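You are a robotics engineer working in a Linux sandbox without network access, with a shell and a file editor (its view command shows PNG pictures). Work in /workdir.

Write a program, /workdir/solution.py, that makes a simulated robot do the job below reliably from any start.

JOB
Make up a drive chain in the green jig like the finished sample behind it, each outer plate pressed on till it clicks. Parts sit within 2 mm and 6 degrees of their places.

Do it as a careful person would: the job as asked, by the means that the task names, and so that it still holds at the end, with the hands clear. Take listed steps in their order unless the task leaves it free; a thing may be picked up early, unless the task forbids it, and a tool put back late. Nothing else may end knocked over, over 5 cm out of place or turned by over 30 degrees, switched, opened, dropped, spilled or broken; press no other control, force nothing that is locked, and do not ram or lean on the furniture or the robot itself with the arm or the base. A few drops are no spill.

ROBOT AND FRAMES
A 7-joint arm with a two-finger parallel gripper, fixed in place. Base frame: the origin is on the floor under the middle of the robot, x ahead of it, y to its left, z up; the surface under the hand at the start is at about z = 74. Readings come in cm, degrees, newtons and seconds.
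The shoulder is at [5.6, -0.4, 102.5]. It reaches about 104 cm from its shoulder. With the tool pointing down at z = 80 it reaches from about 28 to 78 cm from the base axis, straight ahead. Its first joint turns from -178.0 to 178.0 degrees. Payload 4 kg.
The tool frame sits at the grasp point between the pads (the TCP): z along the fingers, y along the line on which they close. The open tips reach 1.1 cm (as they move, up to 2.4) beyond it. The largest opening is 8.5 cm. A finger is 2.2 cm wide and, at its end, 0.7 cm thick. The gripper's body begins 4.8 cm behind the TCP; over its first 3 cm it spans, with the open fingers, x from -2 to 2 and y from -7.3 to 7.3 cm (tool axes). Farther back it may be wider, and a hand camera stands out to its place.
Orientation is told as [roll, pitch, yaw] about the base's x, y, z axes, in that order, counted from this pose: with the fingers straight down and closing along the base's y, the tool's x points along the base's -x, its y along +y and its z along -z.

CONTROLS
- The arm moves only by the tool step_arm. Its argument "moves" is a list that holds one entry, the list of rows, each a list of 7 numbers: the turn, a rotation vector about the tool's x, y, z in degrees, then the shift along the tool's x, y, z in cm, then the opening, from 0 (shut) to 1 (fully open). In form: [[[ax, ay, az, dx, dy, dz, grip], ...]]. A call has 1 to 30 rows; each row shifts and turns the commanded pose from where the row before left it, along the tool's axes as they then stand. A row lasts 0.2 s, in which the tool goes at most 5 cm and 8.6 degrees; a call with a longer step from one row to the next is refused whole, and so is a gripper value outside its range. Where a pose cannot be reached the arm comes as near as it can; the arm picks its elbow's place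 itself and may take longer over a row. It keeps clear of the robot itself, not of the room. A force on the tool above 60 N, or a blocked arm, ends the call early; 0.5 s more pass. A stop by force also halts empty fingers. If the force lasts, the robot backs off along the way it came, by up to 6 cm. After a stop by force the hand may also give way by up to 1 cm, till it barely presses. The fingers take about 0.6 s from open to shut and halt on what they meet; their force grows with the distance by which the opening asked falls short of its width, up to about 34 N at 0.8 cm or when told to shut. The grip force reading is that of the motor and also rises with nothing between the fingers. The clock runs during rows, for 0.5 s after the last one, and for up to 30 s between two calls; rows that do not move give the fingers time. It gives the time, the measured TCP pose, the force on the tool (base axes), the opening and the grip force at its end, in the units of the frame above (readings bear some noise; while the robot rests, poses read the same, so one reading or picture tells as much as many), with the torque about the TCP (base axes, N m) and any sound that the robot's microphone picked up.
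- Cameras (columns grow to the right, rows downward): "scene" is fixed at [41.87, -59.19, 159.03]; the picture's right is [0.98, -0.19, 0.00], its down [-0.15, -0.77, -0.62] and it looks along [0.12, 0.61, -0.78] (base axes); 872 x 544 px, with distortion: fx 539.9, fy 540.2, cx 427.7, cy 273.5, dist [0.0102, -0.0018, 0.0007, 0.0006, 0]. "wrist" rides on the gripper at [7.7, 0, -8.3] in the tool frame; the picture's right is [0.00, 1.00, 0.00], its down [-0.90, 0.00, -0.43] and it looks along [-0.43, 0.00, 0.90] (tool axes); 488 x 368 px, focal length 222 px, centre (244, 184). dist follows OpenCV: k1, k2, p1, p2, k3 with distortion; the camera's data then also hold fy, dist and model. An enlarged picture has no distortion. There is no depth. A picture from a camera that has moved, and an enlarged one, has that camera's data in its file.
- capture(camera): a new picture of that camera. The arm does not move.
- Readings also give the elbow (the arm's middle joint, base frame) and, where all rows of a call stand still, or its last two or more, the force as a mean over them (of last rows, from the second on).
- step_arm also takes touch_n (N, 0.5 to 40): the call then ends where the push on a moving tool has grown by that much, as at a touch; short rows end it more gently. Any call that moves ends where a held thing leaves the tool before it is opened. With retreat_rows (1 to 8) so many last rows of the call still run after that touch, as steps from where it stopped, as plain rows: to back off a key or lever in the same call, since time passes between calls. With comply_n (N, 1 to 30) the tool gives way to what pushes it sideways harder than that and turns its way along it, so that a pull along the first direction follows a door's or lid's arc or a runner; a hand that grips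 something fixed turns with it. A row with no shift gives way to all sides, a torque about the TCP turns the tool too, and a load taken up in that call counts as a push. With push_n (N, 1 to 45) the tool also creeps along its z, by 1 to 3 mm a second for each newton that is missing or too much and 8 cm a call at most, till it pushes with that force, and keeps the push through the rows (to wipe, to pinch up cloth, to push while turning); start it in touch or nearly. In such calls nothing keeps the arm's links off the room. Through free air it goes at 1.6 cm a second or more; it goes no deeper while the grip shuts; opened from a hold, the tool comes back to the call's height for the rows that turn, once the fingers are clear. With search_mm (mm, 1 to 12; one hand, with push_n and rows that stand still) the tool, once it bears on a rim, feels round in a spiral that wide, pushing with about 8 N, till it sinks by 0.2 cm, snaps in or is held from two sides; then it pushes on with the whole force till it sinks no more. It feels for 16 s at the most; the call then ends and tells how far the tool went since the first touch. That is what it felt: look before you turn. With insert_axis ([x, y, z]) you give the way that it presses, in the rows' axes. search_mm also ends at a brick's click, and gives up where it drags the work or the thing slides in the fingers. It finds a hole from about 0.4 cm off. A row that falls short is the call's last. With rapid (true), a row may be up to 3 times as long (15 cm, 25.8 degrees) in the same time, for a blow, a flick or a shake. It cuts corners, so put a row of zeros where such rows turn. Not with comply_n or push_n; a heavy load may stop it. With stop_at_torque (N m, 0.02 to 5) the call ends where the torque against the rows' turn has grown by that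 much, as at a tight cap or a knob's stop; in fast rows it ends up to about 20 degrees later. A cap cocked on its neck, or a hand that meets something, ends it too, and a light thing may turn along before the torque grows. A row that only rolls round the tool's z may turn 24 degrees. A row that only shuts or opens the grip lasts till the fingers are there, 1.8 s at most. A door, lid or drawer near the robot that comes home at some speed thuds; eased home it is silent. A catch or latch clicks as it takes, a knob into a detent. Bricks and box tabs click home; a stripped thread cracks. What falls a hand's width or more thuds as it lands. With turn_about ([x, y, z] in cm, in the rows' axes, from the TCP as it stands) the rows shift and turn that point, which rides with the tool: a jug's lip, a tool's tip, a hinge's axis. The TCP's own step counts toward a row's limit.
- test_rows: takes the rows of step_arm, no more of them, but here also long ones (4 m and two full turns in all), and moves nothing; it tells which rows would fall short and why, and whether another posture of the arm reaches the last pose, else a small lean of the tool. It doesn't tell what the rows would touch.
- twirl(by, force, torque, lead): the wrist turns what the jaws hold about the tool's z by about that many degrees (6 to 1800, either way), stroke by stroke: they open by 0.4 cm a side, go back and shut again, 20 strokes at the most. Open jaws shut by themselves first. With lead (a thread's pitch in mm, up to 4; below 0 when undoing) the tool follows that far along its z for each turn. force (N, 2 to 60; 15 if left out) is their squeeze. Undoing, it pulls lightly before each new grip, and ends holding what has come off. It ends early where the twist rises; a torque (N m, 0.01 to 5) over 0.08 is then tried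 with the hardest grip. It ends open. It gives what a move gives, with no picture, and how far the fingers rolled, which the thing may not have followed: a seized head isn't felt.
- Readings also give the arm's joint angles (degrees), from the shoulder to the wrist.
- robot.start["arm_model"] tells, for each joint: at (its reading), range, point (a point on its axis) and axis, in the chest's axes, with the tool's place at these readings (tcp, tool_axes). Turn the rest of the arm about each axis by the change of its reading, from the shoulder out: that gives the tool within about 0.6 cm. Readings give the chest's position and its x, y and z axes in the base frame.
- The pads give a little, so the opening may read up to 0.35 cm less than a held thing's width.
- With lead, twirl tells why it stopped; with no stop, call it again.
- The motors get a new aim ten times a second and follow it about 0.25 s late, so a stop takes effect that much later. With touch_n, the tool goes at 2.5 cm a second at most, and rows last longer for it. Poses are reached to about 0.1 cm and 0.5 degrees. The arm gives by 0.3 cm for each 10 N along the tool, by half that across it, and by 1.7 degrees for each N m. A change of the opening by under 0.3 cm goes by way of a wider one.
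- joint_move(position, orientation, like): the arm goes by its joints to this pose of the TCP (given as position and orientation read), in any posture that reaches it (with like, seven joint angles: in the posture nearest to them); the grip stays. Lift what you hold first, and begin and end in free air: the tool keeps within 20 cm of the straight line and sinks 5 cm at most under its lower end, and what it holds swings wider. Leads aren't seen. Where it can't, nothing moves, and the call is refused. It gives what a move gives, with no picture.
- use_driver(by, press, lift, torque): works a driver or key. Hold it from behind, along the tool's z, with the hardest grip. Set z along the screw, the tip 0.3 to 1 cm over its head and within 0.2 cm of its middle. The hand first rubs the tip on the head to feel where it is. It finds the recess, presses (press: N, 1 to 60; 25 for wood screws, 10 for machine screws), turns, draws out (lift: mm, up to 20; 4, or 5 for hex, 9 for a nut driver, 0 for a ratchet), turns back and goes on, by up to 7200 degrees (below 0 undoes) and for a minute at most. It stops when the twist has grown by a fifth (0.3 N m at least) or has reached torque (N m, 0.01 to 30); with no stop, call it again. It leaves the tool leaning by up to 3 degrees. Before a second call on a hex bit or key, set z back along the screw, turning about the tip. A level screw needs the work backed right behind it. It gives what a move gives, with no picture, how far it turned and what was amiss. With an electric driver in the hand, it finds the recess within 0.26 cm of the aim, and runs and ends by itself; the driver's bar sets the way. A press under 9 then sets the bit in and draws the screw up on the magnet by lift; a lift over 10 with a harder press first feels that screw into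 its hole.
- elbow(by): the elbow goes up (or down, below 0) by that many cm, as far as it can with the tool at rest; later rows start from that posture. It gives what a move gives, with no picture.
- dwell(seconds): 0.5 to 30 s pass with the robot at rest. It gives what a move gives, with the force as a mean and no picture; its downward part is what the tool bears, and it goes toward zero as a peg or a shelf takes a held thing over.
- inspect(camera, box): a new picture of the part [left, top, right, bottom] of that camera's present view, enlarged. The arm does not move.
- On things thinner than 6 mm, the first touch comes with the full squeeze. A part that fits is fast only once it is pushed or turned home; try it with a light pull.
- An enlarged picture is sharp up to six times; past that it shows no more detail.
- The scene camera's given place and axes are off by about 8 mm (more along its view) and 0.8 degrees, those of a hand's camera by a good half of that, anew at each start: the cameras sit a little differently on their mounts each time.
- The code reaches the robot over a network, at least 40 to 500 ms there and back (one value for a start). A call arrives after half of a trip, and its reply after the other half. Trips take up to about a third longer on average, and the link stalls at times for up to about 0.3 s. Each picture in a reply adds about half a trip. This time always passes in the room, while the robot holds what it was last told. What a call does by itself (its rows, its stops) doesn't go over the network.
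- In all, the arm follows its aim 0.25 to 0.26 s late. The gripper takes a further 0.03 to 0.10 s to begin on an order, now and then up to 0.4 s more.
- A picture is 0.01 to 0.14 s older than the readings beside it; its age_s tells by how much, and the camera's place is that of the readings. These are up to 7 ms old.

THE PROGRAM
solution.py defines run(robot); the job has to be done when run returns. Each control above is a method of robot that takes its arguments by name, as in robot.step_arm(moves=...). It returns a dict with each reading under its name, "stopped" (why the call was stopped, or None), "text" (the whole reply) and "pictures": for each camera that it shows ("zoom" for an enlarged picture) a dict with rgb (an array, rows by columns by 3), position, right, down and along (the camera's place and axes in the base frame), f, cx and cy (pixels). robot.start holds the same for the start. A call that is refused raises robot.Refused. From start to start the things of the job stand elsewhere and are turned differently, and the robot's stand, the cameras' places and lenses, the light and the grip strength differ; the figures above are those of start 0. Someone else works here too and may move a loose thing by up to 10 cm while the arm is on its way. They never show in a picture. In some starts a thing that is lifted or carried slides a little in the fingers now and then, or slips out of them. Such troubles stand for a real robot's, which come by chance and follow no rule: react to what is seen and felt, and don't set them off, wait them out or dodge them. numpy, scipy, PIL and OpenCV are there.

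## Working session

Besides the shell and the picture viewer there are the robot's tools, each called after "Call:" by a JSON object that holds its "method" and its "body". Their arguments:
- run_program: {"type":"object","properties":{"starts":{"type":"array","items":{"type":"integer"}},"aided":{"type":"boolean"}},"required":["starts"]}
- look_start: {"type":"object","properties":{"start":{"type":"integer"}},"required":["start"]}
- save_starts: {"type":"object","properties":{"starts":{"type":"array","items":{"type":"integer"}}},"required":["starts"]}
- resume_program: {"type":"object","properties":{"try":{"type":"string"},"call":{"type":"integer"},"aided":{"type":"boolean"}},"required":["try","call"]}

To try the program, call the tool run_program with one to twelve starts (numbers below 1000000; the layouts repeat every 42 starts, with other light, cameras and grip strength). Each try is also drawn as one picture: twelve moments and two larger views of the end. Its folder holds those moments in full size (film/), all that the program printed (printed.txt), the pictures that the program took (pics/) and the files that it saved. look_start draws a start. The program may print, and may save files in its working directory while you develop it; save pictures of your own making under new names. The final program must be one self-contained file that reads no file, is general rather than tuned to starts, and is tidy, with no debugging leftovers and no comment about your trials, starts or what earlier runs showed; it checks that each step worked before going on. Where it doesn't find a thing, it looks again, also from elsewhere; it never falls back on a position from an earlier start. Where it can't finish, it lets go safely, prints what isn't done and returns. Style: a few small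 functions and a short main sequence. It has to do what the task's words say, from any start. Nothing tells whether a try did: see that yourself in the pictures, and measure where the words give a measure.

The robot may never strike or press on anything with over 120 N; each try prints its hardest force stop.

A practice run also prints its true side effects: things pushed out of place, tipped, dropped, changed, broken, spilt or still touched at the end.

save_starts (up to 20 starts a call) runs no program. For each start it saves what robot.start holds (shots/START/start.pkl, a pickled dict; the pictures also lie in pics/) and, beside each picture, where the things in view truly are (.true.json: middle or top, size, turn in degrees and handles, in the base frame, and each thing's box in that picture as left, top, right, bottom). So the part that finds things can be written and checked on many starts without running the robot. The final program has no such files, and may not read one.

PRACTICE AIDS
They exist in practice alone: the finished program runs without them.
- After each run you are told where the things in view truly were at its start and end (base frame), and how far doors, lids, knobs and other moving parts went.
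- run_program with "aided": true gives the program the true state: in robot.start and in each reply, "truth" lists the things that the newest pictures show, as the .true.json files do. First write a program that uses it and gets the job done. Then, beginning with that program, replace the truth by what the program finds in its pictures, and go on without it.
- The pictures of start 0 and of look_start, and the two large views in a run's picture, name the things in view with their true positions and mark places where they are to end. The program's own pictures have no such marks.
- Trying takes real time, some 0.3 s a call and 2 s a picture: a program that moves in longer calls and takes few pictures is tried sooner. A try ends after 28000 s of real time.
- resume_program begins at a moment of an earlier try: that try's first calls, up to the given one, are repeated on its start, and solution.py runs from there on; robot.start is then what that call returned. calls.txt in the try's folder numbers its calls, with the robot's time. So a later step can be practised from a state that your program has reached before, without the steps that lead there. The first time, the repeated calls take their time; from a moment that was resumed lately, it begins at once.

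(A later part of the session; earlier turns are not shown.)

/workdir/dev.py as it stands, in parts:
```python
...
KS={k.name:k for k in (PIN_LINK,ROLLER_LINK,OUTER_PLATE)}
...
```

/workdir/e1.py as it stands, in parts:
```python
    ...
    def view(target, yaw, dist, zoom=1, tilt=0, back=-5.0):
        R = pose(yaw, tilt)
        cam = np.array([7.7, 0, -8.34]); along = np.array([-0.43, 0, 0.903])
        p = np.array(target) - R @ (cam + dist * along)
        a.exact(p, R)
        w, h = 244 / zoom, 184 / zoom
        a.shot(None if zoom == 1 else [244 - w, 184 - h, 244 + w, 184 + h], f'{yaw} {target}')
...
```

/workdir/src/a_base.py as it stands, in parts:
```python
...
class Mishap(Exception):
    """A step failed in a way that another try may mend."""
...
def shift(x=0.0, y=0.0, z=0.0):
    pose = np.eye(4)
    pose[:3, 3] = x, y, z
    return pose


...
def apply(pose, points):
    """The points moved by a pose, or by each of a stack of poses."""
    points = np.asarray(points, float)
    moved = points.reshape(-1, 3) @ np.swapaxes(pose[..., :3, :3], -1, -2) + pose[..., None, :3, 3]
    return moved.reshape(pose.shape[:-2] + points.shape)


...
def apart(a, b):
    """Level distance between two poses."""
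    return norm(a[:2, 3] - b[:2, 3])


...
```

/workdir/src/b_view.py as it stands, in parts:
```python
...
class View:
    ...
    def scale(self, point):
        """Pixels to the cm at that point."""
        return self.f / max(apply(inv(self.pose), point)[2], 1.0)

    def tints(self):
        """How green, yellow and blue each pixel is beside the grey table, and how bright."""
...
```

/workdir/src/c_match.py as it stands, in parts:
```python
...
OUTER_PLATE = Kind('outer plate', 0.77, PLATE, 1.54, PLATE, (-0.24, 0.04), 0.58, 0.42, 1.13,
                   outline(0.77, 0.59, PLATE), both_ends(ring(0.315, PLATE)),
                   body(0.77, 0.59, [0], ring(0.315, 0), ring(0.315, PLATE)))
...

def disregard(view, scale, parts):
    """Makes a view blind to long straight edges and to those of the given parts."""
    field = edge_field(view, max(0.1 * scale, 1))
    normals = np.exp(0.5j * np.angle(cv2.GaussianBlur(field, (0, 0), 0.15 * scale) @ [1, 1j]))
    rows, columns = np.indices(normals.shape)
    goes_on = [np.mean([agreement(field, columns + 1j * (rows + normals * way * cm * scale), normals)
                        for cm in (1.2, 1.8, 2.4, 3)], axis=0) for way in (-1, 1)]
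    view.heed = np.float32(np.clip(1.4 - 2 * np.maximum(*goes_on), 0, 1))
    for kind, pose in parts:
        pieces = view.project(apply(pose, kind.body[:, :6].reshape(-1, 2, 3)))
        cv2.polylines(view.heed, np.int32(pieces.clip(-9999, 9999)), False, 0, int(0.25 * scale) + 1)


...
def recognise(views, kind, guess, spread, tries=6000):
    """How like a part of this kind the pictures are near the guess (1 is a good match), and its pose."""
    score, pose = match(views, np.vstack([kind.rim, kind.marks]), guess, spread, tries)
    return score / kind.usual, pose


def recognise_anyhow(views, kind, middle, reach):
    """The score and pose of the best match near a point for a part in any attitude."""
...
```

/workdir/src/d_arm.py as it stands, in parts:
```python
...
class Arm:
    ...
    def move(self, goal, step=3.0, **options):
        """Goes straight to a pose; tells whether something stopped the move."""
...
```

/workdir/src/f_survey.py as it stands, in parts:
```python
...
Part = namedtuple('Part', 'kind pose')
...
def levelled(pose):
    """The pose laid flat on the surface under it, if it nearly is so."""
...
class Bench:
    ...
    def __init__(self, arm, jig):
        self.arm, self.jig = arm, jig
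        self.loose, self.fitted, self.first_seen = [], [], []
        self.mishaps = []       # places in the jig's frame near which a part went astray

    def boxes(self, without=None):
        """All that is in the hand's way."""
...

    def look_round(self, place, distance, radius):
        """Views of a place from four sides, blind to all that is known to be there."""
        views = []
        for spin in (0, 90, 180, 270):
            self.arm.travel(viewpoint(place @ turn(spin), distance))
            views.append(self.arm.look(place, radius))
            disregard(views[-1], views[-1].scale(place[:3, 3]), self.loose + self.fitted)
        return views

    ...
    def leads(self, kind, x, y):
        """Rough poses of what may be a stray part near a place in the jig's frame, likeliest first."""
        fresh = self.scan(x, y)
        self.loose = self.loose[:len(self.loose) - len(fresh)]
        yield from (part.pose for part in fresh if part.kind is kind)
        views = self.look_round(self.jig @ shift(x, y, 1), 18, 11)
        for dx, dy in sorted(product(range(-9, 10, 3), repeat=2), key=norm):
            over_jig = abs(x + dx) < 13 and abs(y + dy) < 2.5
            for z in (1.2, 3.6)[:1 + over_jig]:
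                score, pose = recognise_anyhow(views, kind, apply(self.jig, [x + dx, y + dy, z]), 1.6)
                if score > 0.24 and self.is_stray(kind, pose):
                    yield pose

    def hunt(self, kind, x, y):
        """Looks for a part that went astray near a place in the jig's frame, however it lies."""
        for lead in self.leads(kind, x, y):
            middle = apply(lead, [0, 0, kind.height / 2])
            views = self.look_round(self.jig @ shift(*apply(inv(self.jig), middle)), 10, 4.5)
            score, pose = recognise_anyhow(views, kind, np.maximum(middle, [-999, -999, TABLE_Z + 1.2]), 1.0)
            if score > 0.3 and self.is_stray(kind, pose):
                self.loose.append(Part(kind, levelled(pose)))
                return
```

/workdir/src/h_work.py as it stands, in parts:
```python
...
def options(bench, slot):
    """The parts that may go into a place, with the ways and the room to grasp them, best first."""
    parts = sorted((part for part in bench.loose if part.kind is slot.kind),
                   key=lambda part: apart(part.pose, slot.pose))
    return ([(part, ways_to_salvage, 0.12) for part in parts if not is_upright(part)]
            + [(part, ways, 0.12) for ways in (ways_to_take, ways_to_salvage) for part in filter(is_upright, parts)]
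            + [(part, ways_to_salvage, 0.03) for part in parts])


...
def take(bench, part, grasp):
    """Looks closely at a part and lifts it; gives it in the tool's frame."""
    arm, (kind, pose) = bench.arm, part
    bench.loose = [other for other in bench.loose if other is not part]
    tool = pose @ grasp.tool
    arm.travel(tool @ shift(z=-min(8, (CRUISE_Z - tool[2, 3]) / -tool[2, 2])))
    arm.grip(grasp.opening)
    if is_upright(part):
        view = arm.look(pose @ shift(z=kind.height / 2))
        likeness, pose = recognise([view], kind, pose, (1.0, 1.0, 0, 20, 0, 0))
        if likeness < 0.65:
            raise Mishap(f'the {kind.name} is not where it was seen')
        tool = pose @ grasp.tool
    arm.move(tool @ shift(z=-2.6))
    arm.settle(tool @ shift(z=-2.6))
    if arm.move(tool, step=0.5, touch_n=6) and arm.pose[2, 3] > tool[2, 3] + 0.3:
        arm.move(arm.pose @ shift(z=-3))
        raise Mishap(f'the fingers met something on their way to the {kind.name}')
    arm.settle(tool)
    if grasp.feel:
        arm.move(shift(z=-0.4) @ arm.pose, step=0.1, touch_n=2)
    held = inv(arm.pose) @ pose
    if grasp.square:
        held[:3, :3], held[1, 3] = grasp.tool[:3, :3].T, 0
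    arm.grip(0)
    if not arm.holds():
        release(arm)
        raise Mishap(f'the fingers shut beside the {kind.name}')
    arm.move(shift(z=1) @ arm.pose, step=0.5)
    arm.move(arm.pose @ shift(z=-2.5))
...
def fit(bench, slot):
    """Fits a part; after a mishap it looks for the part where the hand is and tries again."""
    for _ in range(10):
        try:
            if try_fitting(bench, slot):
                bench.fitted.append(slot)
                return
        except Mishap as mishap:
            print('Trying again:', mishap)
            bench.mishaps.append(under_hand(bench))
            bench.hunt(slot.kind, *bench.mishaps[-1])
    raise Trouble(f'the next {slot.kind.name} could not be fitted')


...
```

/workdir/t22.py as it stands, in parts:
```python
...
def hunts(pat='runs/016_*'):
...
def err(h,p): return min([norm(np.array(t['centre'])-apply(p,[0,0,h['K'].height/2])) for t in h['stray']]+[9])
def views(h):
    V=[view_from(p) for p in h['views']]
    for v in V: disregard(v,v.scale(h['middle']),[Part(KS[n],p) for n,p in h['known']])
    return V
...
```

View /workdir/m.png

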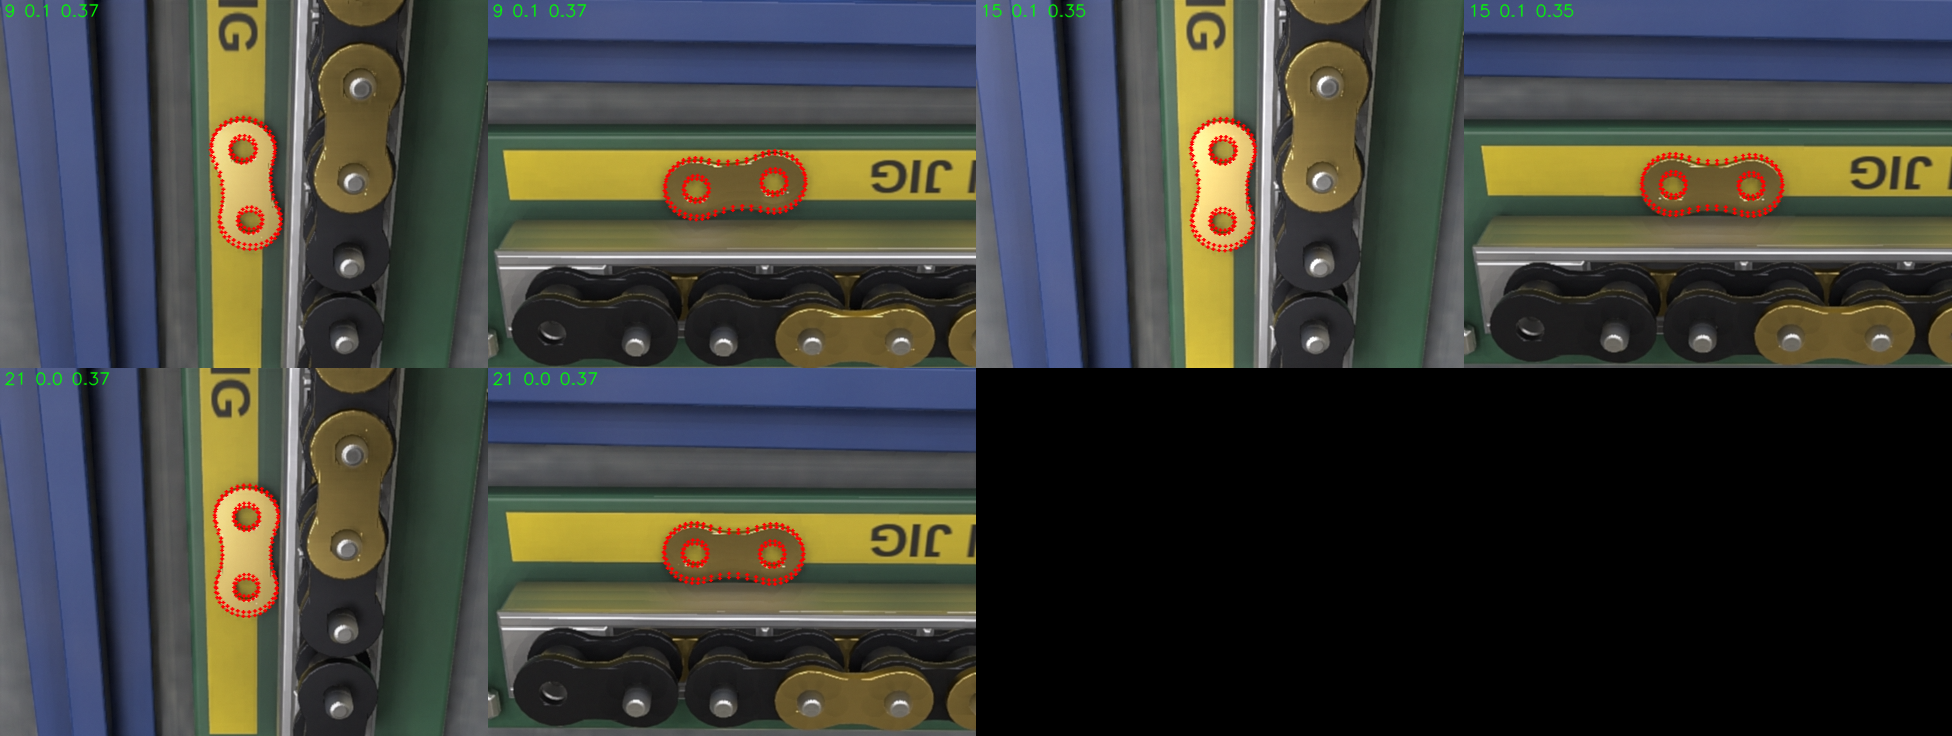

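```bash
cd /workdir; python3 - <<'E'
def sub(f,a,b):
    s=open(f).read(); assert a in s,(f,a); open(f,'w').write(s.replace(a,b,1))
f='src/c_match.py'
sub(f,'''def disregard(view, scale, parts):
    """Makes a view blind to long straight edges and to those of the given parts."""
''','''def narrow_down(view, scale, sought, known):
    """Makes a view blind to edges that are long and straight, of the wrong colour or of known parts."""
''')
sub(f,'''    for kind, pose in parts:
''','''    if sought is OUTER_PLATE:
        _, yellow, _, level = view.tints()
        view.heed *= cv2.dilate(np.uint8((yellow > 0.25) | (level > 1.8)), np.ones([int(0.3 * scale) | 1] * 2))
    for kind, pose in known:
''')
f='src/f_survey.py'
sub(f,'''    def look_round(self, place, distance, radius):
        """Views of a place from four sides, blind to all that is known to be there."""''','''    def look_round(self, kind, place, distance, radius):
        """Views of a place from four sides, narrowed down to what may be a stray part of this kind."""''')
sub(f,"disregard(views[-1], views[-1].scale(place[:3, 3]), self","narrow_down(views[-1], views[-1].scale(place[:3, 3]), kind, self")
sub(f,"self.look_round(self.jig @ shift(x, y, 1)","self.look_round(kind, self.jig @ shift(x, y, 1)")
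sub(f,"self.look_round(self.jig @ shift(*apply","self.look_round(kind, self.jig @ shift(*apply")
sub(f,"score > 0.24","score > 0.21"); sub(f,"score > 0.3 and","score > 0.27 and")
sub(f,"""                self.loose.append(Part(kind, levelled(pose)))
""","""                self.found_again = Part(kind, levelled(pose))
                self.loose.append(self.found_again)
""")
sub(f,"""went astray
""","""went astray
        self.found_again = None
""")
f='src/h_work.py'
sub(f,"key=lambda part: apart(part.pose, slot.pose))","key=lambda part: (part is not bench.found_again, apart(part.pose, slot.pose)))")
sub(f,"""        likeness, pose = recognise([view], kind, pose, (1.0, 1.0, 0, 20, 0, 0))
        if likeness < 0.65:
            raise Mishap(f'the {kind.name} is not where it was seen')
        tool = pose @ grasp.tool
""","""        likeness, seen = recognise([view], kind, pose, (1.0, 1.0, 0, 20, 0, 0))
        if likeness > 0.65:
            pose, tool = seen, seen @ grasp.tool
        elif part is not bench.found_again:
            raise Mishap(f'the {kind.name} is not where it was seen')
""")
sub(f,"""    if grasp.feel:
        arm.move(shift(z=-0.4) @ arm.pose, step=0.1, touch_n=2)
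""","""    if grasp.feel and arm.move(shift(z=-0.5) @ arm.pose, step=0.1, touch_n=2):
        arm.move(shift(z=-0.8) @ arm.pose)      # bearing down, the tips do not ride over a thin plate
""")
sub(f,"range(10)","range(12)")
sub('t22.py',"disregard(v,v.scale(h['middle']),","narrow_down(v,v.scale(h['middle']),k or h['K'],"); sub('t22.py',"def views(h):","def views(h,k=None):")
E
cat > t24.py <<'E'
from t22 import *
H=hunts(); rnd=np.random.default_rng(int(sys.argv[1])); t0=time.time(); R={}
while time.time()-t0<520:
    h=H[rnd.integers(len(H))]; k=list(KS.values())[rnd.integers(3)]; close=h['reach']<1.5
    if not close and rnd.random()<0 or close and rnd.random()<.75: continue
    j=apply(inv(h['jig']),h['middle'])+np.r_[rnd.uniform(-1,1,2)*(3 if close else 8),0]; j[2]=1.2+2.4*(abs(j[1])<2.5 and rnd.random()<.5)
    if not (abs(j[0])<17 and -9<j[1]<4): continue
    c=apply(h['jig'],j); kn=[apply(p,[0,0,KS[n].height/2]) for n,p in h['known']]
    if any(norm(np.array(t['centre'][:2])-c[:2])<4.5 and all(norm(np.array(t['centre'])-q)>.7 for q in kn) for t in h['truth'] if t['name'] in KS): continue
    s,p=recognise_anyhow(views(h,k),k,c,1.6); R.setdefault((k.name,close),[]).append((round(float(s),2),tuple(apply(inv(h['jig']),p[:3,3]).round().astype(int).tolist())))
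for k in sorted(R): print(k,len(R[k]),sorted(R[k])[::-1][:4])
E
(OMP_NUM_THREADS=1 timeout 575 python3 t24.py 0 > a.txt 2>&1 &  OMP_NUM_THREADS=1 timeout 575 python3 t24.py 1 > b.txt 2>&1; wait); cat a.txt b.txt
```

```text
('outer plate', False) 23 [(0.14, (12, -3, 0)), (0.11, (0, -3, 0)), (0.1, (-2, -3, 1)), (0.1, (-14, 2, 1))]
('outer plate', True) 3 [(0.1, (12, 0, 3)), (0.09, (14, 2, 0)), (0.0, (16, -9, 1))]
('pin link', False) 10 [(0.11, (-15, -8, -1)), (0.09, (3, -7, 0)), (0.08, (13, -7, 0)), (0.08, (-1, -8, 1))]
('pin link', True) 5 [(0.19, (13, -3, 0)), (0.15, (12, 0, 2)), (0.15, (12, 0, 2)), (0.13, (15, -2, 0))]
('roller link', False) 12 [(0.14, (13, -3, -1)), (0.13, (15, -7, 0)), (0.13, (3, -5, 1)), (0.12, (15, -7, 0))]
('roller link', True) 2 [(0.11, (11, 1, 2)), (0.11, (11, 1, 1))]
('outer plate', False) 18 [(0.19, (12, -2, 0)), (0.17, (12, -3, 0)), (0.15, (12, -1, 0)), (0.14, (-12, -3, 1))]
('outer plate', True) 4 [(0.09, (12, 0, 4)), (0.05, (14, -3, 1)), (0.0, (15, -8, 1)), (0.0, (14, -9, 1))]
('pin link', False) 9 [(0.17, (12, -4, 0)), (0.11, (13, 3, 1)), (0.09, (0, -8, 1)), (0.09, (-1, -8, 1))]
('pin link', True) 6 [(0.18, (16, -6, 0)), (0.18, (16, -6, 0)), (0.18, (16, -6, 0)), (0.18, (16, -7, 0))]
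('roller link', False) 14 [(0.15, (13, -3, 0)), (0.14, (13, 3, 0)), (0.13, (13, 4, 0)), (0.13, (12, 0, 2))]
('roller link', True) 2 [(0.13, (17, -6, 0)), (0.11, (15, -7, -1))]
```

```bash
cd /workdir; ls; cat build.sh; wc -l src/*.py; ls runs | tail -20
```

```text
a.txt
b.txt
ba.py
build.sh
cam.py
cases.pkl
depth.py
dev.py
e1.py
e2.py
e3.py
e4.py
e5.py
e6.py
exp_drop.py
exp_flat.py
exp_slip.py
g1.py
g2.py
h1.py
harness.py
hl.sh
jigs.pkl
last.sh
lib0.py
m.png
m0.npy
m1.npy
mont.py
odd.py
pics
runs
sh.sh
shots
solution.py
src
src_v1
src_v2
start0
t1.py
t10.py
t11.py
t12.py
t13.py
t14.py
t15.py
t16.py
t17.py
t18.py
t19.py
t2.py
t20.py
t21.py
t22.py
t23.py
t24.py
t3.py
t4.py
t5.py
t6.py
t7.py
t8.py
t9.py
t_h.py
t_jig.py
t_s.py
v
cd /workdir; cat src/[a-y]_*.py $1 > solution.py; python3 -c "import solution" && rm -f log.txt; wc -l solution.py
   97 src/a_base.py
   76 src/b_view.py
  151 src/c_match.py
  109 src/d_arm.py
   56 src/e_jig.py
  143 src/f_survey.py
  132 src/g_plan.py
  192 src/h_work.py
  956 total
013_start51
013_start55
013_start59
013_start60
013_start63
013_start64
015_start1
015_start19
015_start26
015_start36
015_start47
015_start55
016_start1
016_start19
016_start26
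016_start33
016_start5
016_start59
017_start26
017_start33
```

```bash
cd /workdir; cat src/a_base.py src/b_view.py src/c_match.py
```

```text
"""Make up a roller chain in the jig: pin links first, then roller links, then the outer plates.

Poses are 4x4 matrices, lengths are in cm and angles in degrees. A part's frame lies in the middle
of its underside, x along it. The jig's frame lies on the table under the middle pocket, x along
the chain and y toward the finished sample.
"""
from collections import Counter, namedtuple
from functools import partial
from itertools import combinations, product

import cv2
import numpy as np
from numpy.linalg import inv, norm
from scipy.ndimage import gaussian_filter1d, map_coordinates
from scipy.optimize import least_squares
from scipy.spatial.transform import Rotation

TABLE_Z = 74.0
PITCH = 1.905
PLATE = 0.23                        # thickness of every side plate
POCKET_Z, WALL_Z = 2.4, 2.64        # pocket floor and rim above the table
LABEL = np.array([0, -2.39, 0.82])  # middle of the yellow label in the jig's frame
LABEL_HALF = np.array([12.0, 0.66])
SAMPLE_Y = 15.0                     # the finished sample's line in the jig's frame
RAIL_Z, RIB_Z = 0.3, 1.2            # foot and rib of the rail that the outer plates lie on
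TIP = 2.41                          # the fingertips reach this far past the TCP
FULL_OPENING, EMPTY = 8.5, 0.3       # shut to less than EMPTY, the fingers hold nothing
FINGER_ROW = 215                    # the fingers show below this row of the wrist picture
SHOULDER = np.array([6.0, 0.0, 102.5])
REACH, HAND = 72.4, 30.95           # shoulder to wrist, wrist to TCP
CRUISE_Z = TABLE_Z + 10.5           # TCP height that clears everything on the table
DOWN = np.diag([-1.0, 1.0, -1.0, 1.0])


class Trouble(Exception):
    """The job cannot go on."""


class Mishap(Exception):
    """A step failed in a way that another try may mend."""


# ---------------------------------------------------------------- geometry

def shift(x=0.0, y=0.0, z=0.0):
    pose = np.eye(4)
    pose[:3, 3] = x, y, z
    return pose


def turn(yaw=0.0, pitch=0.0, roll=0.0):
    pose = np.eye(4)
    pose[:3, :3] = Rotation.from_euler('ZYX', [yaw, pitch, roll], degrees=True).as_matrix()
    return pose


def poses_from(numbers):
    """Poses from rows of x, y, z, yaw, pitch, roll."""
    poses = np.tile(np.eye(4), (len(numbers), 1, 1))
    poses[:, :3, :3] = Rotation.from_euler('ZYX', numbers[:, 3:], degrees=True).as_matrix()
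    poses[:, :3, 3] = numbers[:, :3]
    return poses


def numbers_of(pose):
    return np.r_[pose[:3, 3], Rotation.from_matrix(pose[:3, :3]).as_euler('ZYX', degrees=True)]


def apply(pose, points):
    """The points moved by a pose, or by each of a stack of poses."""
    points = np.asarray(points, float)
    moved = points.reshape(-1, 3) @ np.swapaxes(pose[..., :3, :3], -1, -2) + pose[..., None, :3, 3]
    return moved.reshape(pose.shape[:-2] + points.shape)


def wrap(angle, period=360):
    return (angle + period / 2) % period - period / 2


def heading(vector):
    return np.degrees(np.arctan2(vector[1], vector[0]))


def apart(a, b):
    """Level distance between two poses."""
    return norm(a[:2, 3] - b[:2, 3])


def lean_of(tool):
    """How far a tool leans from pointing straight down."""
    return np.degrees(np.arccos(np.clip(-tool[2, 2], -1, 1)))


def corners(low, high):
    return np.array(list(product(*zip(low, high))), float)


# ---------------------------------------------------------------- pictures

class View:
    """A picture and where its camera stood."""

    def __init__(self, picture, mount):
        axes = np.column_stack([picture['right'], picture['down'], picture['along']])
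        self.told = shift(*picture['position'])
        self.told[:3, :3] = Rotation.from_matrix(axes).as_matrix()
        self.pose = self.told @ mount
        self.rgb = picture['rgb'].astype(np.float32)
        self.image = np.log(self.rgb + 12)      # where edges are looked for
        self.heed = 1.0                         # how much each pixel's edge counts
        self.f = picture['f']
        self.centre = np.array([picture['cx'], picture['cy']]) - 0.5

    def project(self, points):
        seen = apply(inv(self.pose), points)
        return seen[..., :2] / np.maximum(seen[..., 2:], 0.01) * self.f + self.centre

    def on_plane(self, pixels, z):
        flat = (np.asarray(pixels, float) - self.centre) / self.f
        rays = np.concatenate([flat, np.ones_like(flat[..., :1])], -1) @ self.pose[:3, :3].T
        return self.pose[:3, 3] + rays * (z - self.pose[2, 3]) / np.minimum(rays[..., 2:], -0.01)

    def scale(self, point):
        """Pixels to the cm at that point."""
        return self.f / max(apply(inv(self.pose), point)[2], 1.0)

    def tints(self):
        """How green, yellow and blue each pixel is beside the grey table, and how bright."""
        smooth = cv2.GaussianBlur(self.rgb, (0, 0), 0.7)
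        lit = smooth[smooth.sum(2) > np.percentile(smooth.sum(2), 35)]
        r, g, b = np.moveaxis(smooth / np.median(lit, axis=0), 2, 0)
        level = (r + g + b) / 3
        green = np.minimum(g - r, 2 * (g - b)) / (level + 0.15)
        yellow = (np.minimum(r, 1.2 * g) - b) / (level + 0.15)
        blue = (b - np.maximum(r, g)) / (level + 0.15)
        return green, yellow, blue, level


def table_grid(xs, ys, z):
    return np.stack(np.meshgrid(xs, ys, [z], indexing='ij'), -1)[:, :, 0]


def spot_jig(view):
    """The best fit of a green base with a yellow strip in a picture: (score, pose)."""
    tints = [np.clip(tint / full - 0.3, 0, 1) for tint, full in zip(view.tints(), (0.2, 0.5))]

    def from_above(grid):
        pixels = np.clip(view.project(grid), -9, 9999).astype(np.float32)
        return [cv2.remap(tint, pixels, None, cv2.INTER_LINEAR) for tint in tints]

    span, near = np.arange(-100, 100, 0.5), np.arange(-16, 16.1, 0.4)
    green, yellow = from_above(table_grid(span, span, TABLE_Z))
    both = cv2.GaussianBlur(cv2.blur(green, (9, 9)) * cv2.blur(yellow, (9, 9)), (0, 0), 10)
    i, j = np.unravel_index(both.argmax(), both.shape)
    grid = table_grid(span[i] + np.arange(-28, 28, 0.4), span[j] + np.arange(-28, 28, 0.4),
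                      TABLE_Z + LABEL[2])
    green, yellow = from_above(grid)
    best = (0.0, None)
    for yaw in range(0, 360, 3):
        x, y, _ = np.moveaxis(apply(turn(-yaw), table_grid(near, near, 0)), 2, 0)
        base = (abs(x) < 14.4) & (abs(y) < 3.4)
        strip = (abs(x) < LABEL_HALF[0]) & (abs(y - LABEL[1]) < LABEL_HALF[1])
        frame = base & ~strip & ((abs(x) > 12) | (abs(y) > 1.3))
        around = (abs(x) < 16) & (abs(y) < 5) & ~base
        scores = [cv2.filter2D(tint, -1, np.float32(inside / inside.sum() - around / around.sum()))
                  for tint, inside in ((green, frame), (yellow, strip))]
        score = np.sqrt(np.maximum(scores[0], 0) * np.maximum(scores[1], 0))
        i, j = np.unravel_index(score.argmax(), score.shape)
        if score[i, j] > best[0]:
            best = (score[i, j], shift(*grid[i, j, :2], TABLE_Z) @ turn(yaw))
    return best



# ---------------------------------------------------------------- the parts and their looks

def strokes(points, aside=0.0):
    """Edge pieces between successive points: start, end and sideways offset of a round flank."""
    return np.column_stack([points[:-1], points[1:], np.full(len(points) - 1, aside)])


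def arc(x, y, z, radius, start, end, pieces):
    angles = np.radians(np.linspace(start, end, pieces + 1))
    return strokes([x, y, z] + radius * np.column_stack([np.cos(angles), np.sin(angles), 0 * angles]))


def both_ends(*edges):
    half = np.vstack(edges)
    return np.vstack([half, half * [-1, -1, 1, -1, -1, 1, 1]])


def outline(lobe, waist, z):
    """The edge of a side plate."""
    bend = ((PITCH / 2) ** 2 + waist ** 2 - lobe ** 2) / (2 * (lobe - waist))
    past = np.degrees(np.arcsin(PITCH / 2 / (bend + lobe)))
    return both_ends(arc(PITCH / 2, 0, z, lobe, -90 - past, 90 + past, 20),
                     arc(0, waist + bend, z, bend, -90 - past, -90 + past, 6))


def ring(radius, z):
    return arc(PITCH / 2, 0, z, radius, 0, 360, 16)


def flanks(radius, low, high):
    axis = np.linspace([PITCH / 2, 0, low], [PITCH / 2, 0, high], 7)
    return np.vstack([strokes(axis, radius), strokes(axis, -radius)])


def body(lobe, waist, plates, *others):
    """All edges of a part, each followed by whether it shows past the plates along each sightline."""
    rims = [outline(lobe, waist, z + up) for z in plates for up in (0, PLATE)]
    edges = np.vstack([*rims, both_ends(*others)])
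    rays = SIGHTLINES[:, None] * np.geomspace(0.08, 3, 25)[:, None]
    x, y, z = np.moveaxis((edges[:, None, None, :3] + edges[:, None, None, 3:6]) / 2 + rays, -1, 0)
    radius = np.hypot(abs(x) - PITCH / 2, y)
    inside = (radius > 0.33) & (radius < lobe - 0.02) | (abs(x) < 0.6) & (abs(y) < waist - 0.02)
    inside &= np.any([abs(z - low - PLATE / 2) < 0.11 for low in plates], axis=0)
    return np.hstack([edges, ~inside.any(-1)])


# lobe: radius of the ends; width: what the fingers hold; pinch: height at which they hold it;
# lifts: fingertip heights over its underside, best first; lead: how far it sinks into its place;
# slack: how far short of that it counts as engaged; usual: the score of a good match;
# rim, marks: its outline and its other edges when it stands upright; body: its edges however it lies
Kind = namedtuple('Kind', 'name lobe height width pinch lifts lead slack usual rim marks body')
SIGHTLINES = np.float32(Rotation.random(400, 0).apply([0, 0, 1]))
PIN_LINK = Kind('pin link', 0.77, 2.24, 0.6, 1.9, (0.6, 1.0, 0.35, 1.5), 0.24, 0.14, 0.72,
                outline(0.77, 0.59, PLATE), both_ends(ring(0.2, 2.24), flanks(0.3, 0.4, 2.1)),
                body(0.77, 0.59, [0], ring(0.22, 2.24), flanks(0.3, 0.4, 2.1)))
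ROLLER_LINK = Kind('roller link', 0.9, 1.43, 1.8, 1.35, (0.4, 0.2, 0.6, 1.0), 2.0, 0.5, 0.85,
                   outline(0.9, 0.69, 1.43), both_ends(ring(0.325, 1.43)),
                   body(0.9, 0.69, [0, 1.2], ring(0.325, 0), ring(0.325, 1.43), flanks(0.6, 0.3, 1.13)))
OUTER_PLATE = Kind('outer plate', 0.77, PLATE, 1.54, PLATE, (-0.24, 0.04), 0.58, 0.42, 1.13,
                   outline(0.77, 0.59, PLATE), both_ends(ring(0.315, PLATE)),
                   body(0.77, 0.59, [0], ring(0.315, 0), ring(0.315, PLATE)))


def edge_field(view, blur):
    """Each pixel's edge direction as a doubled angle, scaled by the contrast round about."""
    smooth = cv2.GaussianBlur(view.image, (0, 0), blur)
    across, down = (cv2.Sobel(smooth, -1, *order) * blur / 8 for order in ((1, 0), (0, 1)))
    strength = (across ** 2 + down ** 2).mean(2)
    field = np.dstack([(across ** 2 - down ** 2).mean(2), (2 * across * down).mean(2)])
    around = 0.5 * strength + cv2.GaussianBlur(strength, (0, 0), 3 * blur) + 0.02 ** 2
    return field * (view.heed / around)[..., None]


def agreement(field, spots, normals):
    """How clearly an edge runs through each pixel across its normal, both given as complex numbers."""
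    seen = cv2.remap(field, np.float32(spots.real), np.float32(spots.imag), cv2.INTER_LINEAR)
    return ((seen[..., 0] - 1j * seen[..., 1]) * normals ** 2).real


def narrow_down(view, scale, sought, known):
    """Makes a view blind to edges that are long and straight, of the wrong colour or of known parts."""
    field = edge_field(view, max(0.1 * scale, 1))
    normals = np.exp(0.5j * np.angle(cv2.GaussianBlur(field, (0, 0), 0.15 * scale) @ [1, 1j]))
    rows, columns = np.indices(normals.shape)
    goes_on = [np.mean([agreement(field, columns + 1j * (rows + normals * way * cm * scale), normals)
                        for cm in (1.2, 1.8, 2.4, 3)], axis=0) for way in (-1, 1)]
    view.heed = np.float32(np.clip(1.4 - 2 * np.maximum(*goes_on), 0, 1))
    if sought is OUTER_PLATE:
        _, yellow, _, level = view.tints()
        view.heed *= cv2.dilate(np.uint8((yellow > 0.25) | (level > 1.8)), np.ones([int(0.3 * scale) | 1] * 2))
    for kind, pose in known:
        pieces = view.project(apply(pose, kind.body[:, :6].reshape(-1, 2, 3)))
        cv2.polylines(view.heed, np.int32(pieces.clip(-9999, 9999)), False, 0, int(0.25 * scale) + 1)


def edge_scores(view, field, edges, poses):
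    """For each pose, how well the picture bears out the edges: near 0 for no likeness."""
    seen_from = np.float32((inv(view.pose) @ poses)[:, :3])
    ends = np.float32(np.vstack([edges[:, :6].reshape(-1, 3).T, np.ones(2 * len(edges))]))
    x, y, z = np.moveaxis(seen_from @ ends, 1, 0)
    pixels = (x + 1j * y) * (view.f / z) + complex(*view.centre)
    start, end = pixels[:, 0::2], pixels[:, 1::2]
    normal = 1j * (end - start) / (abs(end - start) + 1e-6)
    spots = (start + end) / 2 + normal * np.float32(edges[:, 6]) * (view.f / z[:, 0::2])
    if edges.shape[1] == 7:
        return agreement(field, spots, normal).mean(1)
    eye = -np.einsum('nij,ni->nj', seen_from[:, :, :3], seen_from[:, :, 3])
    shown = np.float32(edges[:, 7:].T)[(eye @ SIGHTLINES.T).argmax(1)]
    lengths = shown * abs(end - start) * z[:, 0::2] / view.f
    return (agreement(field, spots, normal) * lengths).sum(1) / (lengths.sum(1) + 5)


def match(views, edges, guess, spread, tries=3000, roll=0):
    """The best pose within ±spread (x, y, z, yaw, pitch, roll) of a guess: (score, pose)."""
    random = np.random.default_rng(0)
    spread = np.array(spread, float)
    offsets = random.uniform(-1, 1, (tries, 6)) * spread
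    offsets[0] = 0
    for blur, keep in ((0.11, 60), (0.07, 30), (0.045, 15), (0.03, 8), (0.022, 4)):
        if blur > spread[0] / 6:
            continue
        fields = [edge_field(view, max(blur * view.scale(guess[:3, 3]), 0.9)) for view in views]
        for step in (1.2, 0.7, 0.4):
            poses, some = guess @ poses_from(offsets) @ turn(roll=roll), edges[::3 if len(offsets) > 10000 else 1]
            scores = np.mean([edge_scores(*seen, some, poses) for seen in zip(views, fields)], axis=0)
            best = offsets[np.argsort(-scores)[:keep]]
            noise = random.normal(0, blur * step, (360, 6)) * [1, 1, 1, 40, 40, 40]
            offsets = np.vstack([best, np.clip(best[np.arange(360) % keep] + noise, -spread, spread)])
    return scores.max(), guess @ poses_from(best)[0] @ turn(roll=roll)


def recognise(views, kind, guess, spread, tries=6000):
    """How like a part of this kind the pictures are near the guess (1 is a good match), and its pose."""
    score, pose = match(views, np.vstack([kind.rim, kind.marks]), guess, spread, tries)
    return score / kind.usual, pose


def recognise_anyhow(views, kind, middle, reach):
    """The score and pose of the best match near a point for a part in any attitude."""
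    half = kind.height / 2
    edges = kind.body.copy()
    edges[:, [2, 5]] -= half
    found = []
    for roll, sink, rise, tilts in ((0, 0, 1.2, (30, 50)), (98, 0.35, 0.15, (3, 10)), (85, 0, 0.9, (30, 40))):
        score, pose = match(views, edges, shift(*middle) @ shift(z=-sink), (reach, reach, rise, 180, *tilts), 12000, roll)
        found.append((score, pose))
    _, pose = max(found, key=lambda each: each[0])
    for spread in (0.7, 0.3):
        score, pose = match(views, edges, pose, np.repeat([spread, 50 * spread], 3), 2000)
    return score, pose @ turn(roll=180 * (pose[2, 2] < 0 and kind is not PIN_LINK)) @ shift(z=-half)
```

```bash
cd /workdir; cat src/d_arm.py src/e_jig.py src/f_survey.py
```

```text
# ---------------------------------------------------------------- the arm

def reachable(pose):
    return 28 < norm(apply(pose, [0, 0, -HAND]) - SHOULDER) <= REACH


def bearing(pose):
    return heading(pose[:2, 3] - SHOULDER[:2])


def within_reach(pose, ahead=0.0):
    """The tool pose leant outward as far as the arm needs, about a point so far ahead of the TCP."""
    pivot = shift(*apply(pose, [0, 0, ahead]))
    pivot = pivot @ turn(bearing(pivot))
    leant = (pivot @ turn(pitch=-lean) @ inv(pivot) @ pose for lean in range(60))
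    return next(filter(reachable, leant), pose)


def raised(pose):
    return within_reach(shift(z=max(0.0, CRUISE_Z - pose[2, 3])) @ pose)


def viewpoint(target, distance):
    return within_reach(target @ DOWN @ shift(z=-distance), distance)


class Arm:
    """Moves the tool to poses in the base frame and takes pictures with the wrist camera."""

    def __init__(self, robot):
        self.robot = robot
        self.mount = np.eye(4)      # the wrist camera's true pose relative to the one it is told at
        self.opening = FULL_OPENING
        self.clicks = 0
        self.note(robot.start)
        self.first_pose = self.pose

    def note(self, reply):
        self.reply = reply
        self.clicks += 'snap' in reply['text']
        self.pose = shift(*reply['position']) @ turn(*reply['orientation'][::-1]) @ DOWN

    def unwind(self):
        """Brings the elbow up and the last joint to where it has room both ways."""
        angle = float(bearing(self.pose))
        position = apply(shift(*SHOULDER) @ turn(angle), [45, 0, 2]).tolist()
        self.note(self.robot.joint_move(position=position, orientation=[0, 0, angle - 90],
                                        like=[angle, 25, 0, 80, 0, 75, 90]))

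    def play(self, rows, **options):
        """Runs rows of turn and shift; tells whether something stopped them."""
        rows = [[*map(float, row), self.opening / FULL_OPENING] for row in rows]
        for first in range(0, len(rows), 30):
            self.note(self.robot.step_arm(moves=[rows[first:first + 30]], **options))
            if self.reply['stopped']:
                return True
        return False

    def turns_to(self, goal):
        """The tool's turns to a pose, the way round that the last joint allows, and where that ends."""
        angles = Rotation.from_matrix((inv(self.pose) @ goal)[:3, :3]).as_euler('XYZ', degrees=True)
        joint = self.reply['joint angles'][6] - wrap(bearing(goal) - bearing(self.pose))
        end = wrap(joint - angles[2])
        return np.r_[angles[:2], joint - end], end

    def move(self, goal, step=3.0, **options):
        """Goes straight to a pose; tells whether something stopped the move."""
        angles, way = self.turns_to(goal)[0], (inv(self.pose) @ goal)[:3, 3]
        count = int(max(norm(way) / step, abs(angles).sum() / 8)) + 1
        shares = np.linspace(0, 1, count + 1)[:, None]
        turned = Rotation.from_euler('XYZ', shares * angles, degrees=True)
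        back = turned[:-1].inv()
        rows = np.hstack([np.degrees((back * turned[1:]).as_rotvec()), back.apply([way / count] * count)])
        return self.play(rows, **options)

    def travel(self, goal):
        """Goes to a pose by way of the cruising height."""
        for pose in (raised(self.pose), raised(goal), goal):
            if not np.allclose(pose, self.pose, atol=0.02) and self.move(pose):
                return

    def settle(self, goal):
        """Closes in on a pose nearby."""
        for _ in range(5):
            error = inv(self.pose) @ goal
            if abs(error[:2, 3]).max() < 0.06 and abs(error[2, 3]) < 0.15 and error.trace() > 3.9998:
                return
            self.move(goal, step=1.0, comply_n=25)

    def grip(self, opening):
        self.opening = opening
        self.play([np.zeros(6)])

    def holds(self):
        return self.opening == 0 and self.reply['grip_width'] > EMPTY

    def look(self, at=None, radius=3.5):
        """The wrist camera's whole view, or the surroundings of a pose enlarged."""
        if at is None:
            return View(self.robot.capture(camera='wrist')['pictures']['wrist'], self.mount)
        camera = self.robot.start['pictures']['wrist']
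        whole = View(camera, self.mount)
        whole.pose = self.pose @ inv(self.first_pose) @ whole.pose
        size = np.array(camera['rgb'].shape[1::-1])
        half = size / 2 * np.clip(2 * radius * whole.scale(at[:3, 3]) / size[1], 1 / 6, 1)
        middle = np.clip(whole.project(at[:3, 3]), half, size - half)
        box = [int(edge) for edge in np.r_[middle - half, middle + half].round()]
        return View(self.robot.inspect(camera='wrist', box=box)['pictures']['zoom'], self.mount)

# ---------------------------------------------------------------- finding the jig

def label_end(jig, side):
    return jig @ shift(*LABEL) @ turn(side) @ shift(LABEL_HALF[0])


def sight_label(view, guess):
    """The pixel at which an end of the yellow label shows, or None."""
    path = [[-2.5, 1, 0], [0, 1, 0], [0, -1, 0], [-2.5, -1, 0]] * np.array([1, LABEL_HALF[1], 1])
    edges = np.vstack([strokes(np.linspace(a, b, 21)) for a, b in zip(path, path[1:])])
    view.image = np.dstack([np.maximum(view.rgb[..., :2].min(2) - view.rgb[..., 2], 0) / 150] * 3)
    score, pose = match([view], edges, guess, (1.8, 1.8, 0, 6, 0, 0))
    return view.project(pose[:3, 3]) if score > 0.8 else None


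def find_jig(arm):
    """The jig's rough pose, from the first pictures and then from right above it."""
    guesses = [spot_jig(View(picture, np.eye(4))) for picture in arm.robot.start['pictures'].values()]
    places = [pose for score, pose in sorted(guesses, key=lambda guess: -guess[0]) if score > 0.1]
    places += [turn(angle) @ shift(60, 0, TABLE_Z) @ turn(-90) for angle in (0, 35, -35)]
    for place in places:
        arm.travel(viewpoint(place, 22))
        score, jig = spot_jig(arm.look())
        if score > 0.2:
            return jig
    raise Trouble('the jig was not found')


def calibrate(arm, rough):
    """Sights the label's ends from near and far; sets the camera's mount and gives the jig's pose."""
    stations = [(0, 0, 21, (0, 180)), (12, 0, 9, (0,)), (0, -8, 18, (0, 180)), (-12, 0, 9, (180,))]
    sightings = []
    for spin, (x, y, distance, sides) in product((0, 180), stations):
        arm.travel(viewpoint(rough @ shift(*LABEL) @ shift(x, y) @ turn(spin), distance))
        for side in sides:
            view = arm.look(label_end(rough, side), 4)
            sightings.append((view, side, sight_label(view, label_end(rough, side))))
    sightings = [sighting for sighting in sightings if sighting[2] is not None]
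    if len(sightings) < 8:
        raise Trouble("the jig's label was not made out")

    def solution(numbers):
        return poses_from(numbers[None, :6])[0], rough @ shift(*numbers[6:8]) @ turn(numbers[8])

    def misses(numbers):
        mount, jig = solution(numbers)
        found = []
        for view, side, pixel in sightings:
            view.pose, point = view.told @ mount, label_end(jig, side)[:3, 3]
            found.append((view.project(point) - pixel) / view.scale(point))
        return np.r_[np.ravel(found), numbers[:6] * 0.01]

    fit = least_squares(misses, least_squares(misses, np.zeros(9)).x, loss='cauchy', f_scale=0.03)
    arm.mount, jig = solution(fit.x)
    return jig

# ---------------------------------------------------------------- finding the loose parts

Part = namedtuple('Part', 'kind pose')
Box = namedtuple('Box', 'pose low high')


def block(pose, length, width, height):
    return Box(pose, np.array([-length / 2, -width / 2, 0]), np.array([length / 2, width / 2, height]))


def fixtures(jig):
    """The jig and the sample with its sign, as boxes."""
    sample = jig @ shift(0, SAMPLE_Y)
    bolts = [block(base @ shift(x, y * side), 1.2, 1.2, 1.35)
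             for base, y in ((jig, 2.4), (sample, 3.0)) for x in (-13.4, 13.4) for side in (-1, 1)]
    sign = block(jig @ shift(0, 17.3, 1.0) @ turn(roll=-23), 20.4, 0.4, 4.9)
    return [block(jig, 28.8, 6.8, LABEL[2]), block(jig, 24, 2.4, WALL_Z), block(sample, 28.9, 8, 0.8),
            block(sample, 22.8, 1.8, 3.1), sign] + bolts


def blobs(view, boxes):
    """Pixels at which something of a part's size stands out from the table and the blue rail."""
    _, yellow, blue, level = view.tints()
    level = np.uint8(np.clip(128 + 64 * np.log(level + 0.02), 0, 255))
    shade = (level - cv2.medianBlur(level, 61).astype(float)) / 64
    on_rail = cv2.dilate(np.uint8(blue > 0.2), np.ones((7, 7))) > 0
    odd = np.float32((yellow > 0.25) | (shade > 0.35) | (shade < -0.22) & ~on_rail)
    odd[FINGER_ROW:] = 0
    for box in boxes:
        rim = view.project(apply(box.pose, corners(box.low - 0.15, box.high + 0.15)))
        cv2.fillConvexPoly(odd, cv2.convexHull(np.int32(rim.clip(-9999, 9999))), 0)
    density = cv2.GaussianBlur(odd, (0, 0), 5)
    rows, columns = np.nonzero((density > 0.22) & (density == cv2.dilate(density, np.ones((21, 21)))))
    return np.column_stack([columns, rows])[np.argsort(-density[rows, columns])]


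def identify(view, pixel):
    """The part that lies about this pixel, on the table or on the rail, or None."""
    best, found = 0.65, None
    for kind, z in ((PIN_LINK, 0), (ROLLER_LINK, 0), (OUTER_PLATE, 0), (OUTER_PLATE, RIB_Z)):
        x, y, _ = view.on_plane(pixel, TABLE_Z + z + min(kind.height / 2, 0.7))
        likeness, pose = recognise([view], kind, shift(x, y, TABLE_Z + z), (1.8, 1.8, 0, 90, 0, 0))
        if likeness > best:
            best, found = likeness, Part(kind, pose)
    return found


def levelled(pose):
    """The pose laid flat on the surface under it, if it nearly is so."""
    x, y, z, yaw = numbers_of(pose)[:4]
    for level in TABLE_Z + np.array([0, RAIL_Z, LABEL[2], RIB_Z]):
        if abs(z - level) < 0.17 and lean_of(pose @ DOWN) < 5:
            return shift(x, y, level) @ turn(yaw)
    return pose


def is_upright(part):
    return lean_of(part.pose @ DOWN) < 0.01


class Bench:
    """What is known to lie on the table."""

    def __init__(self, arm, jig):
        self.arm, self.jig = arm, jig
        self.loose, self.fitted, self.first_seen = [], [], []
        self.mishaps = []       # places in the jig's frame near which a part went astray
        self.found_again = None

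    def boxes(self, without=None):
        """All that is in the hand's way."""
        boxes = fixtures(self.jig)
        for kind, pose in (part for part in self.loose + self.fitted if part is not without):
            boxes += [block(pose, PITCH + 2 * kind.lobe, 2 * kind.lobe, PLATE),
                      block(pose, PITCH + kind.width, kind.width, kind.height)]
        plates = [pose for kind, pose in self.first_seen if kind is OUTER_PLATE and pose[2, 3] > TABLE_Z + 1]
        for a, b in combinations(plates, 2):
            rail = shift(*(a + b)[:2, 3] / 2, TABLE_Z) @ turn(heading((a - b)[:2, 3]))
            boxes += [block(rail, apart(a, b) + 5.6, 3.2, RAIL_Z), block(rail, apart(a, b) + 5.6, 1.0, RIB_Z)]
        return boxes

    def scan(self, x, y, spin=0):
        """Looks down on a place in the jig's frame and notes the parts about it that are new."""
        place, known = self.jig @ shift(x, y) @ turn(spin), len(self.loose)
        self.arm.travel(viewpoint(place, 24))
        self.arm.grip(FULL_OPENING)
        view = self.arm.look()
        for pixel in blobs(view, fixtures(self.jig)):
            spot = shift(*view.on_plane(pixel, TABLE_Z + 0.9))
            near = (abs((inv(place) @ spot)[:2, 3]) < (17, 36)).all()
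            if near and all(apart(spot, part.pose) > 2.2 for part in self.loose + self.fitted):
                zoom = self.arm.look(spot)
                part = identify(zoom, zoom.project(spot[:3, 3]))
                if part and all(apart(part.pose, other.pose) > 1.4 for other in self.loose):
                    self.loose.append(part)
        return self.loose[known:]

    def survey(self):
        """Looks over the whole table anew."""
        self.loose = []
        for x in (-11, 11, 33, -33):
            self.scan(x, -2)
        self.first_seen = self.first_seen or list(self.loose)

    def look_round(self, kind, place, distance, radius):
        """Views of a place from four sides, narrowed down to what may be a stray part of this kind."""
        views = []
        for spin in (0, 90, 180, 270):
            self.arm.travel(viewpoint(place @ turn(spin), distance))
            views.append(self.arm.look(place, radius))
            narrow_down(views[-1], views[-1].scale(place[:3, 3]), kind, self.loose + self.fitted)
        return views

    def is_stray(self, kind, pose):
        """Whether a part seen in this pose is neither one of the sample's nor known already."""
        x, y, _ = apply(inv(self.jig), pose[:3, 3])
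        known = [other for like, other in self.loose + self.fitted if like is kind]
        return (abs(x) > 12.5 or abs(y - SAMPLE_Y) > 1.6) and all(apart(pose, other) > 1 for other in known)

    def leads(self, kind, x, y):
        """Rough poses of what may be a stray part near a place in the jig's frame, likeliest first."""
        fresh = self.scan(x, y)
        self.loose = self.loose[:len(self.loose) - len(fresh)]
        yield from (part.pose for part in fresh if part.kind is kind)
        views = self.look_round(kind, self.jig @ shift(x, y, 1), 18, 11)
        for dx, dy in sorted(product(range(-9, 10, 3), repeat=2), key=norm):
            over_jig = abs(x + dx) < 13 and abs(y + dy) < 2.5
            for z in (1.2, 3.6)[:1 + over_jig]:
                score, pose = recognise_anyhow(views, kind, apply(self.jig, [x + dx, y + dy, z]), 1.6)
                if score > 0.21 and self.is_stray(kind, pose):
                    yield pose

    def hunt(self, kind, x, y):
        """Looks for a part that went astray near a place in the jig's frame, however it lies."""
        for lead in self.leads(kind, x, y):
            middle = apply(lead, [0, 0, kind.height / 2])
            views = self.look_round(kind, self.jig @ shift(*apply(inv(self.jig), middle)), 10, 4.5)
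            score, pose = recognise_anyhow(views, kind, np.maximum(middle, [-999, -999, TABLE_Z + 1.2]), 1.0)
            if score > 0.27 and self.is_stray(kind, pose):
                self.found_again = Part(kind, levelled(pose))
                self.loose.append(self.found_again)
                return
```

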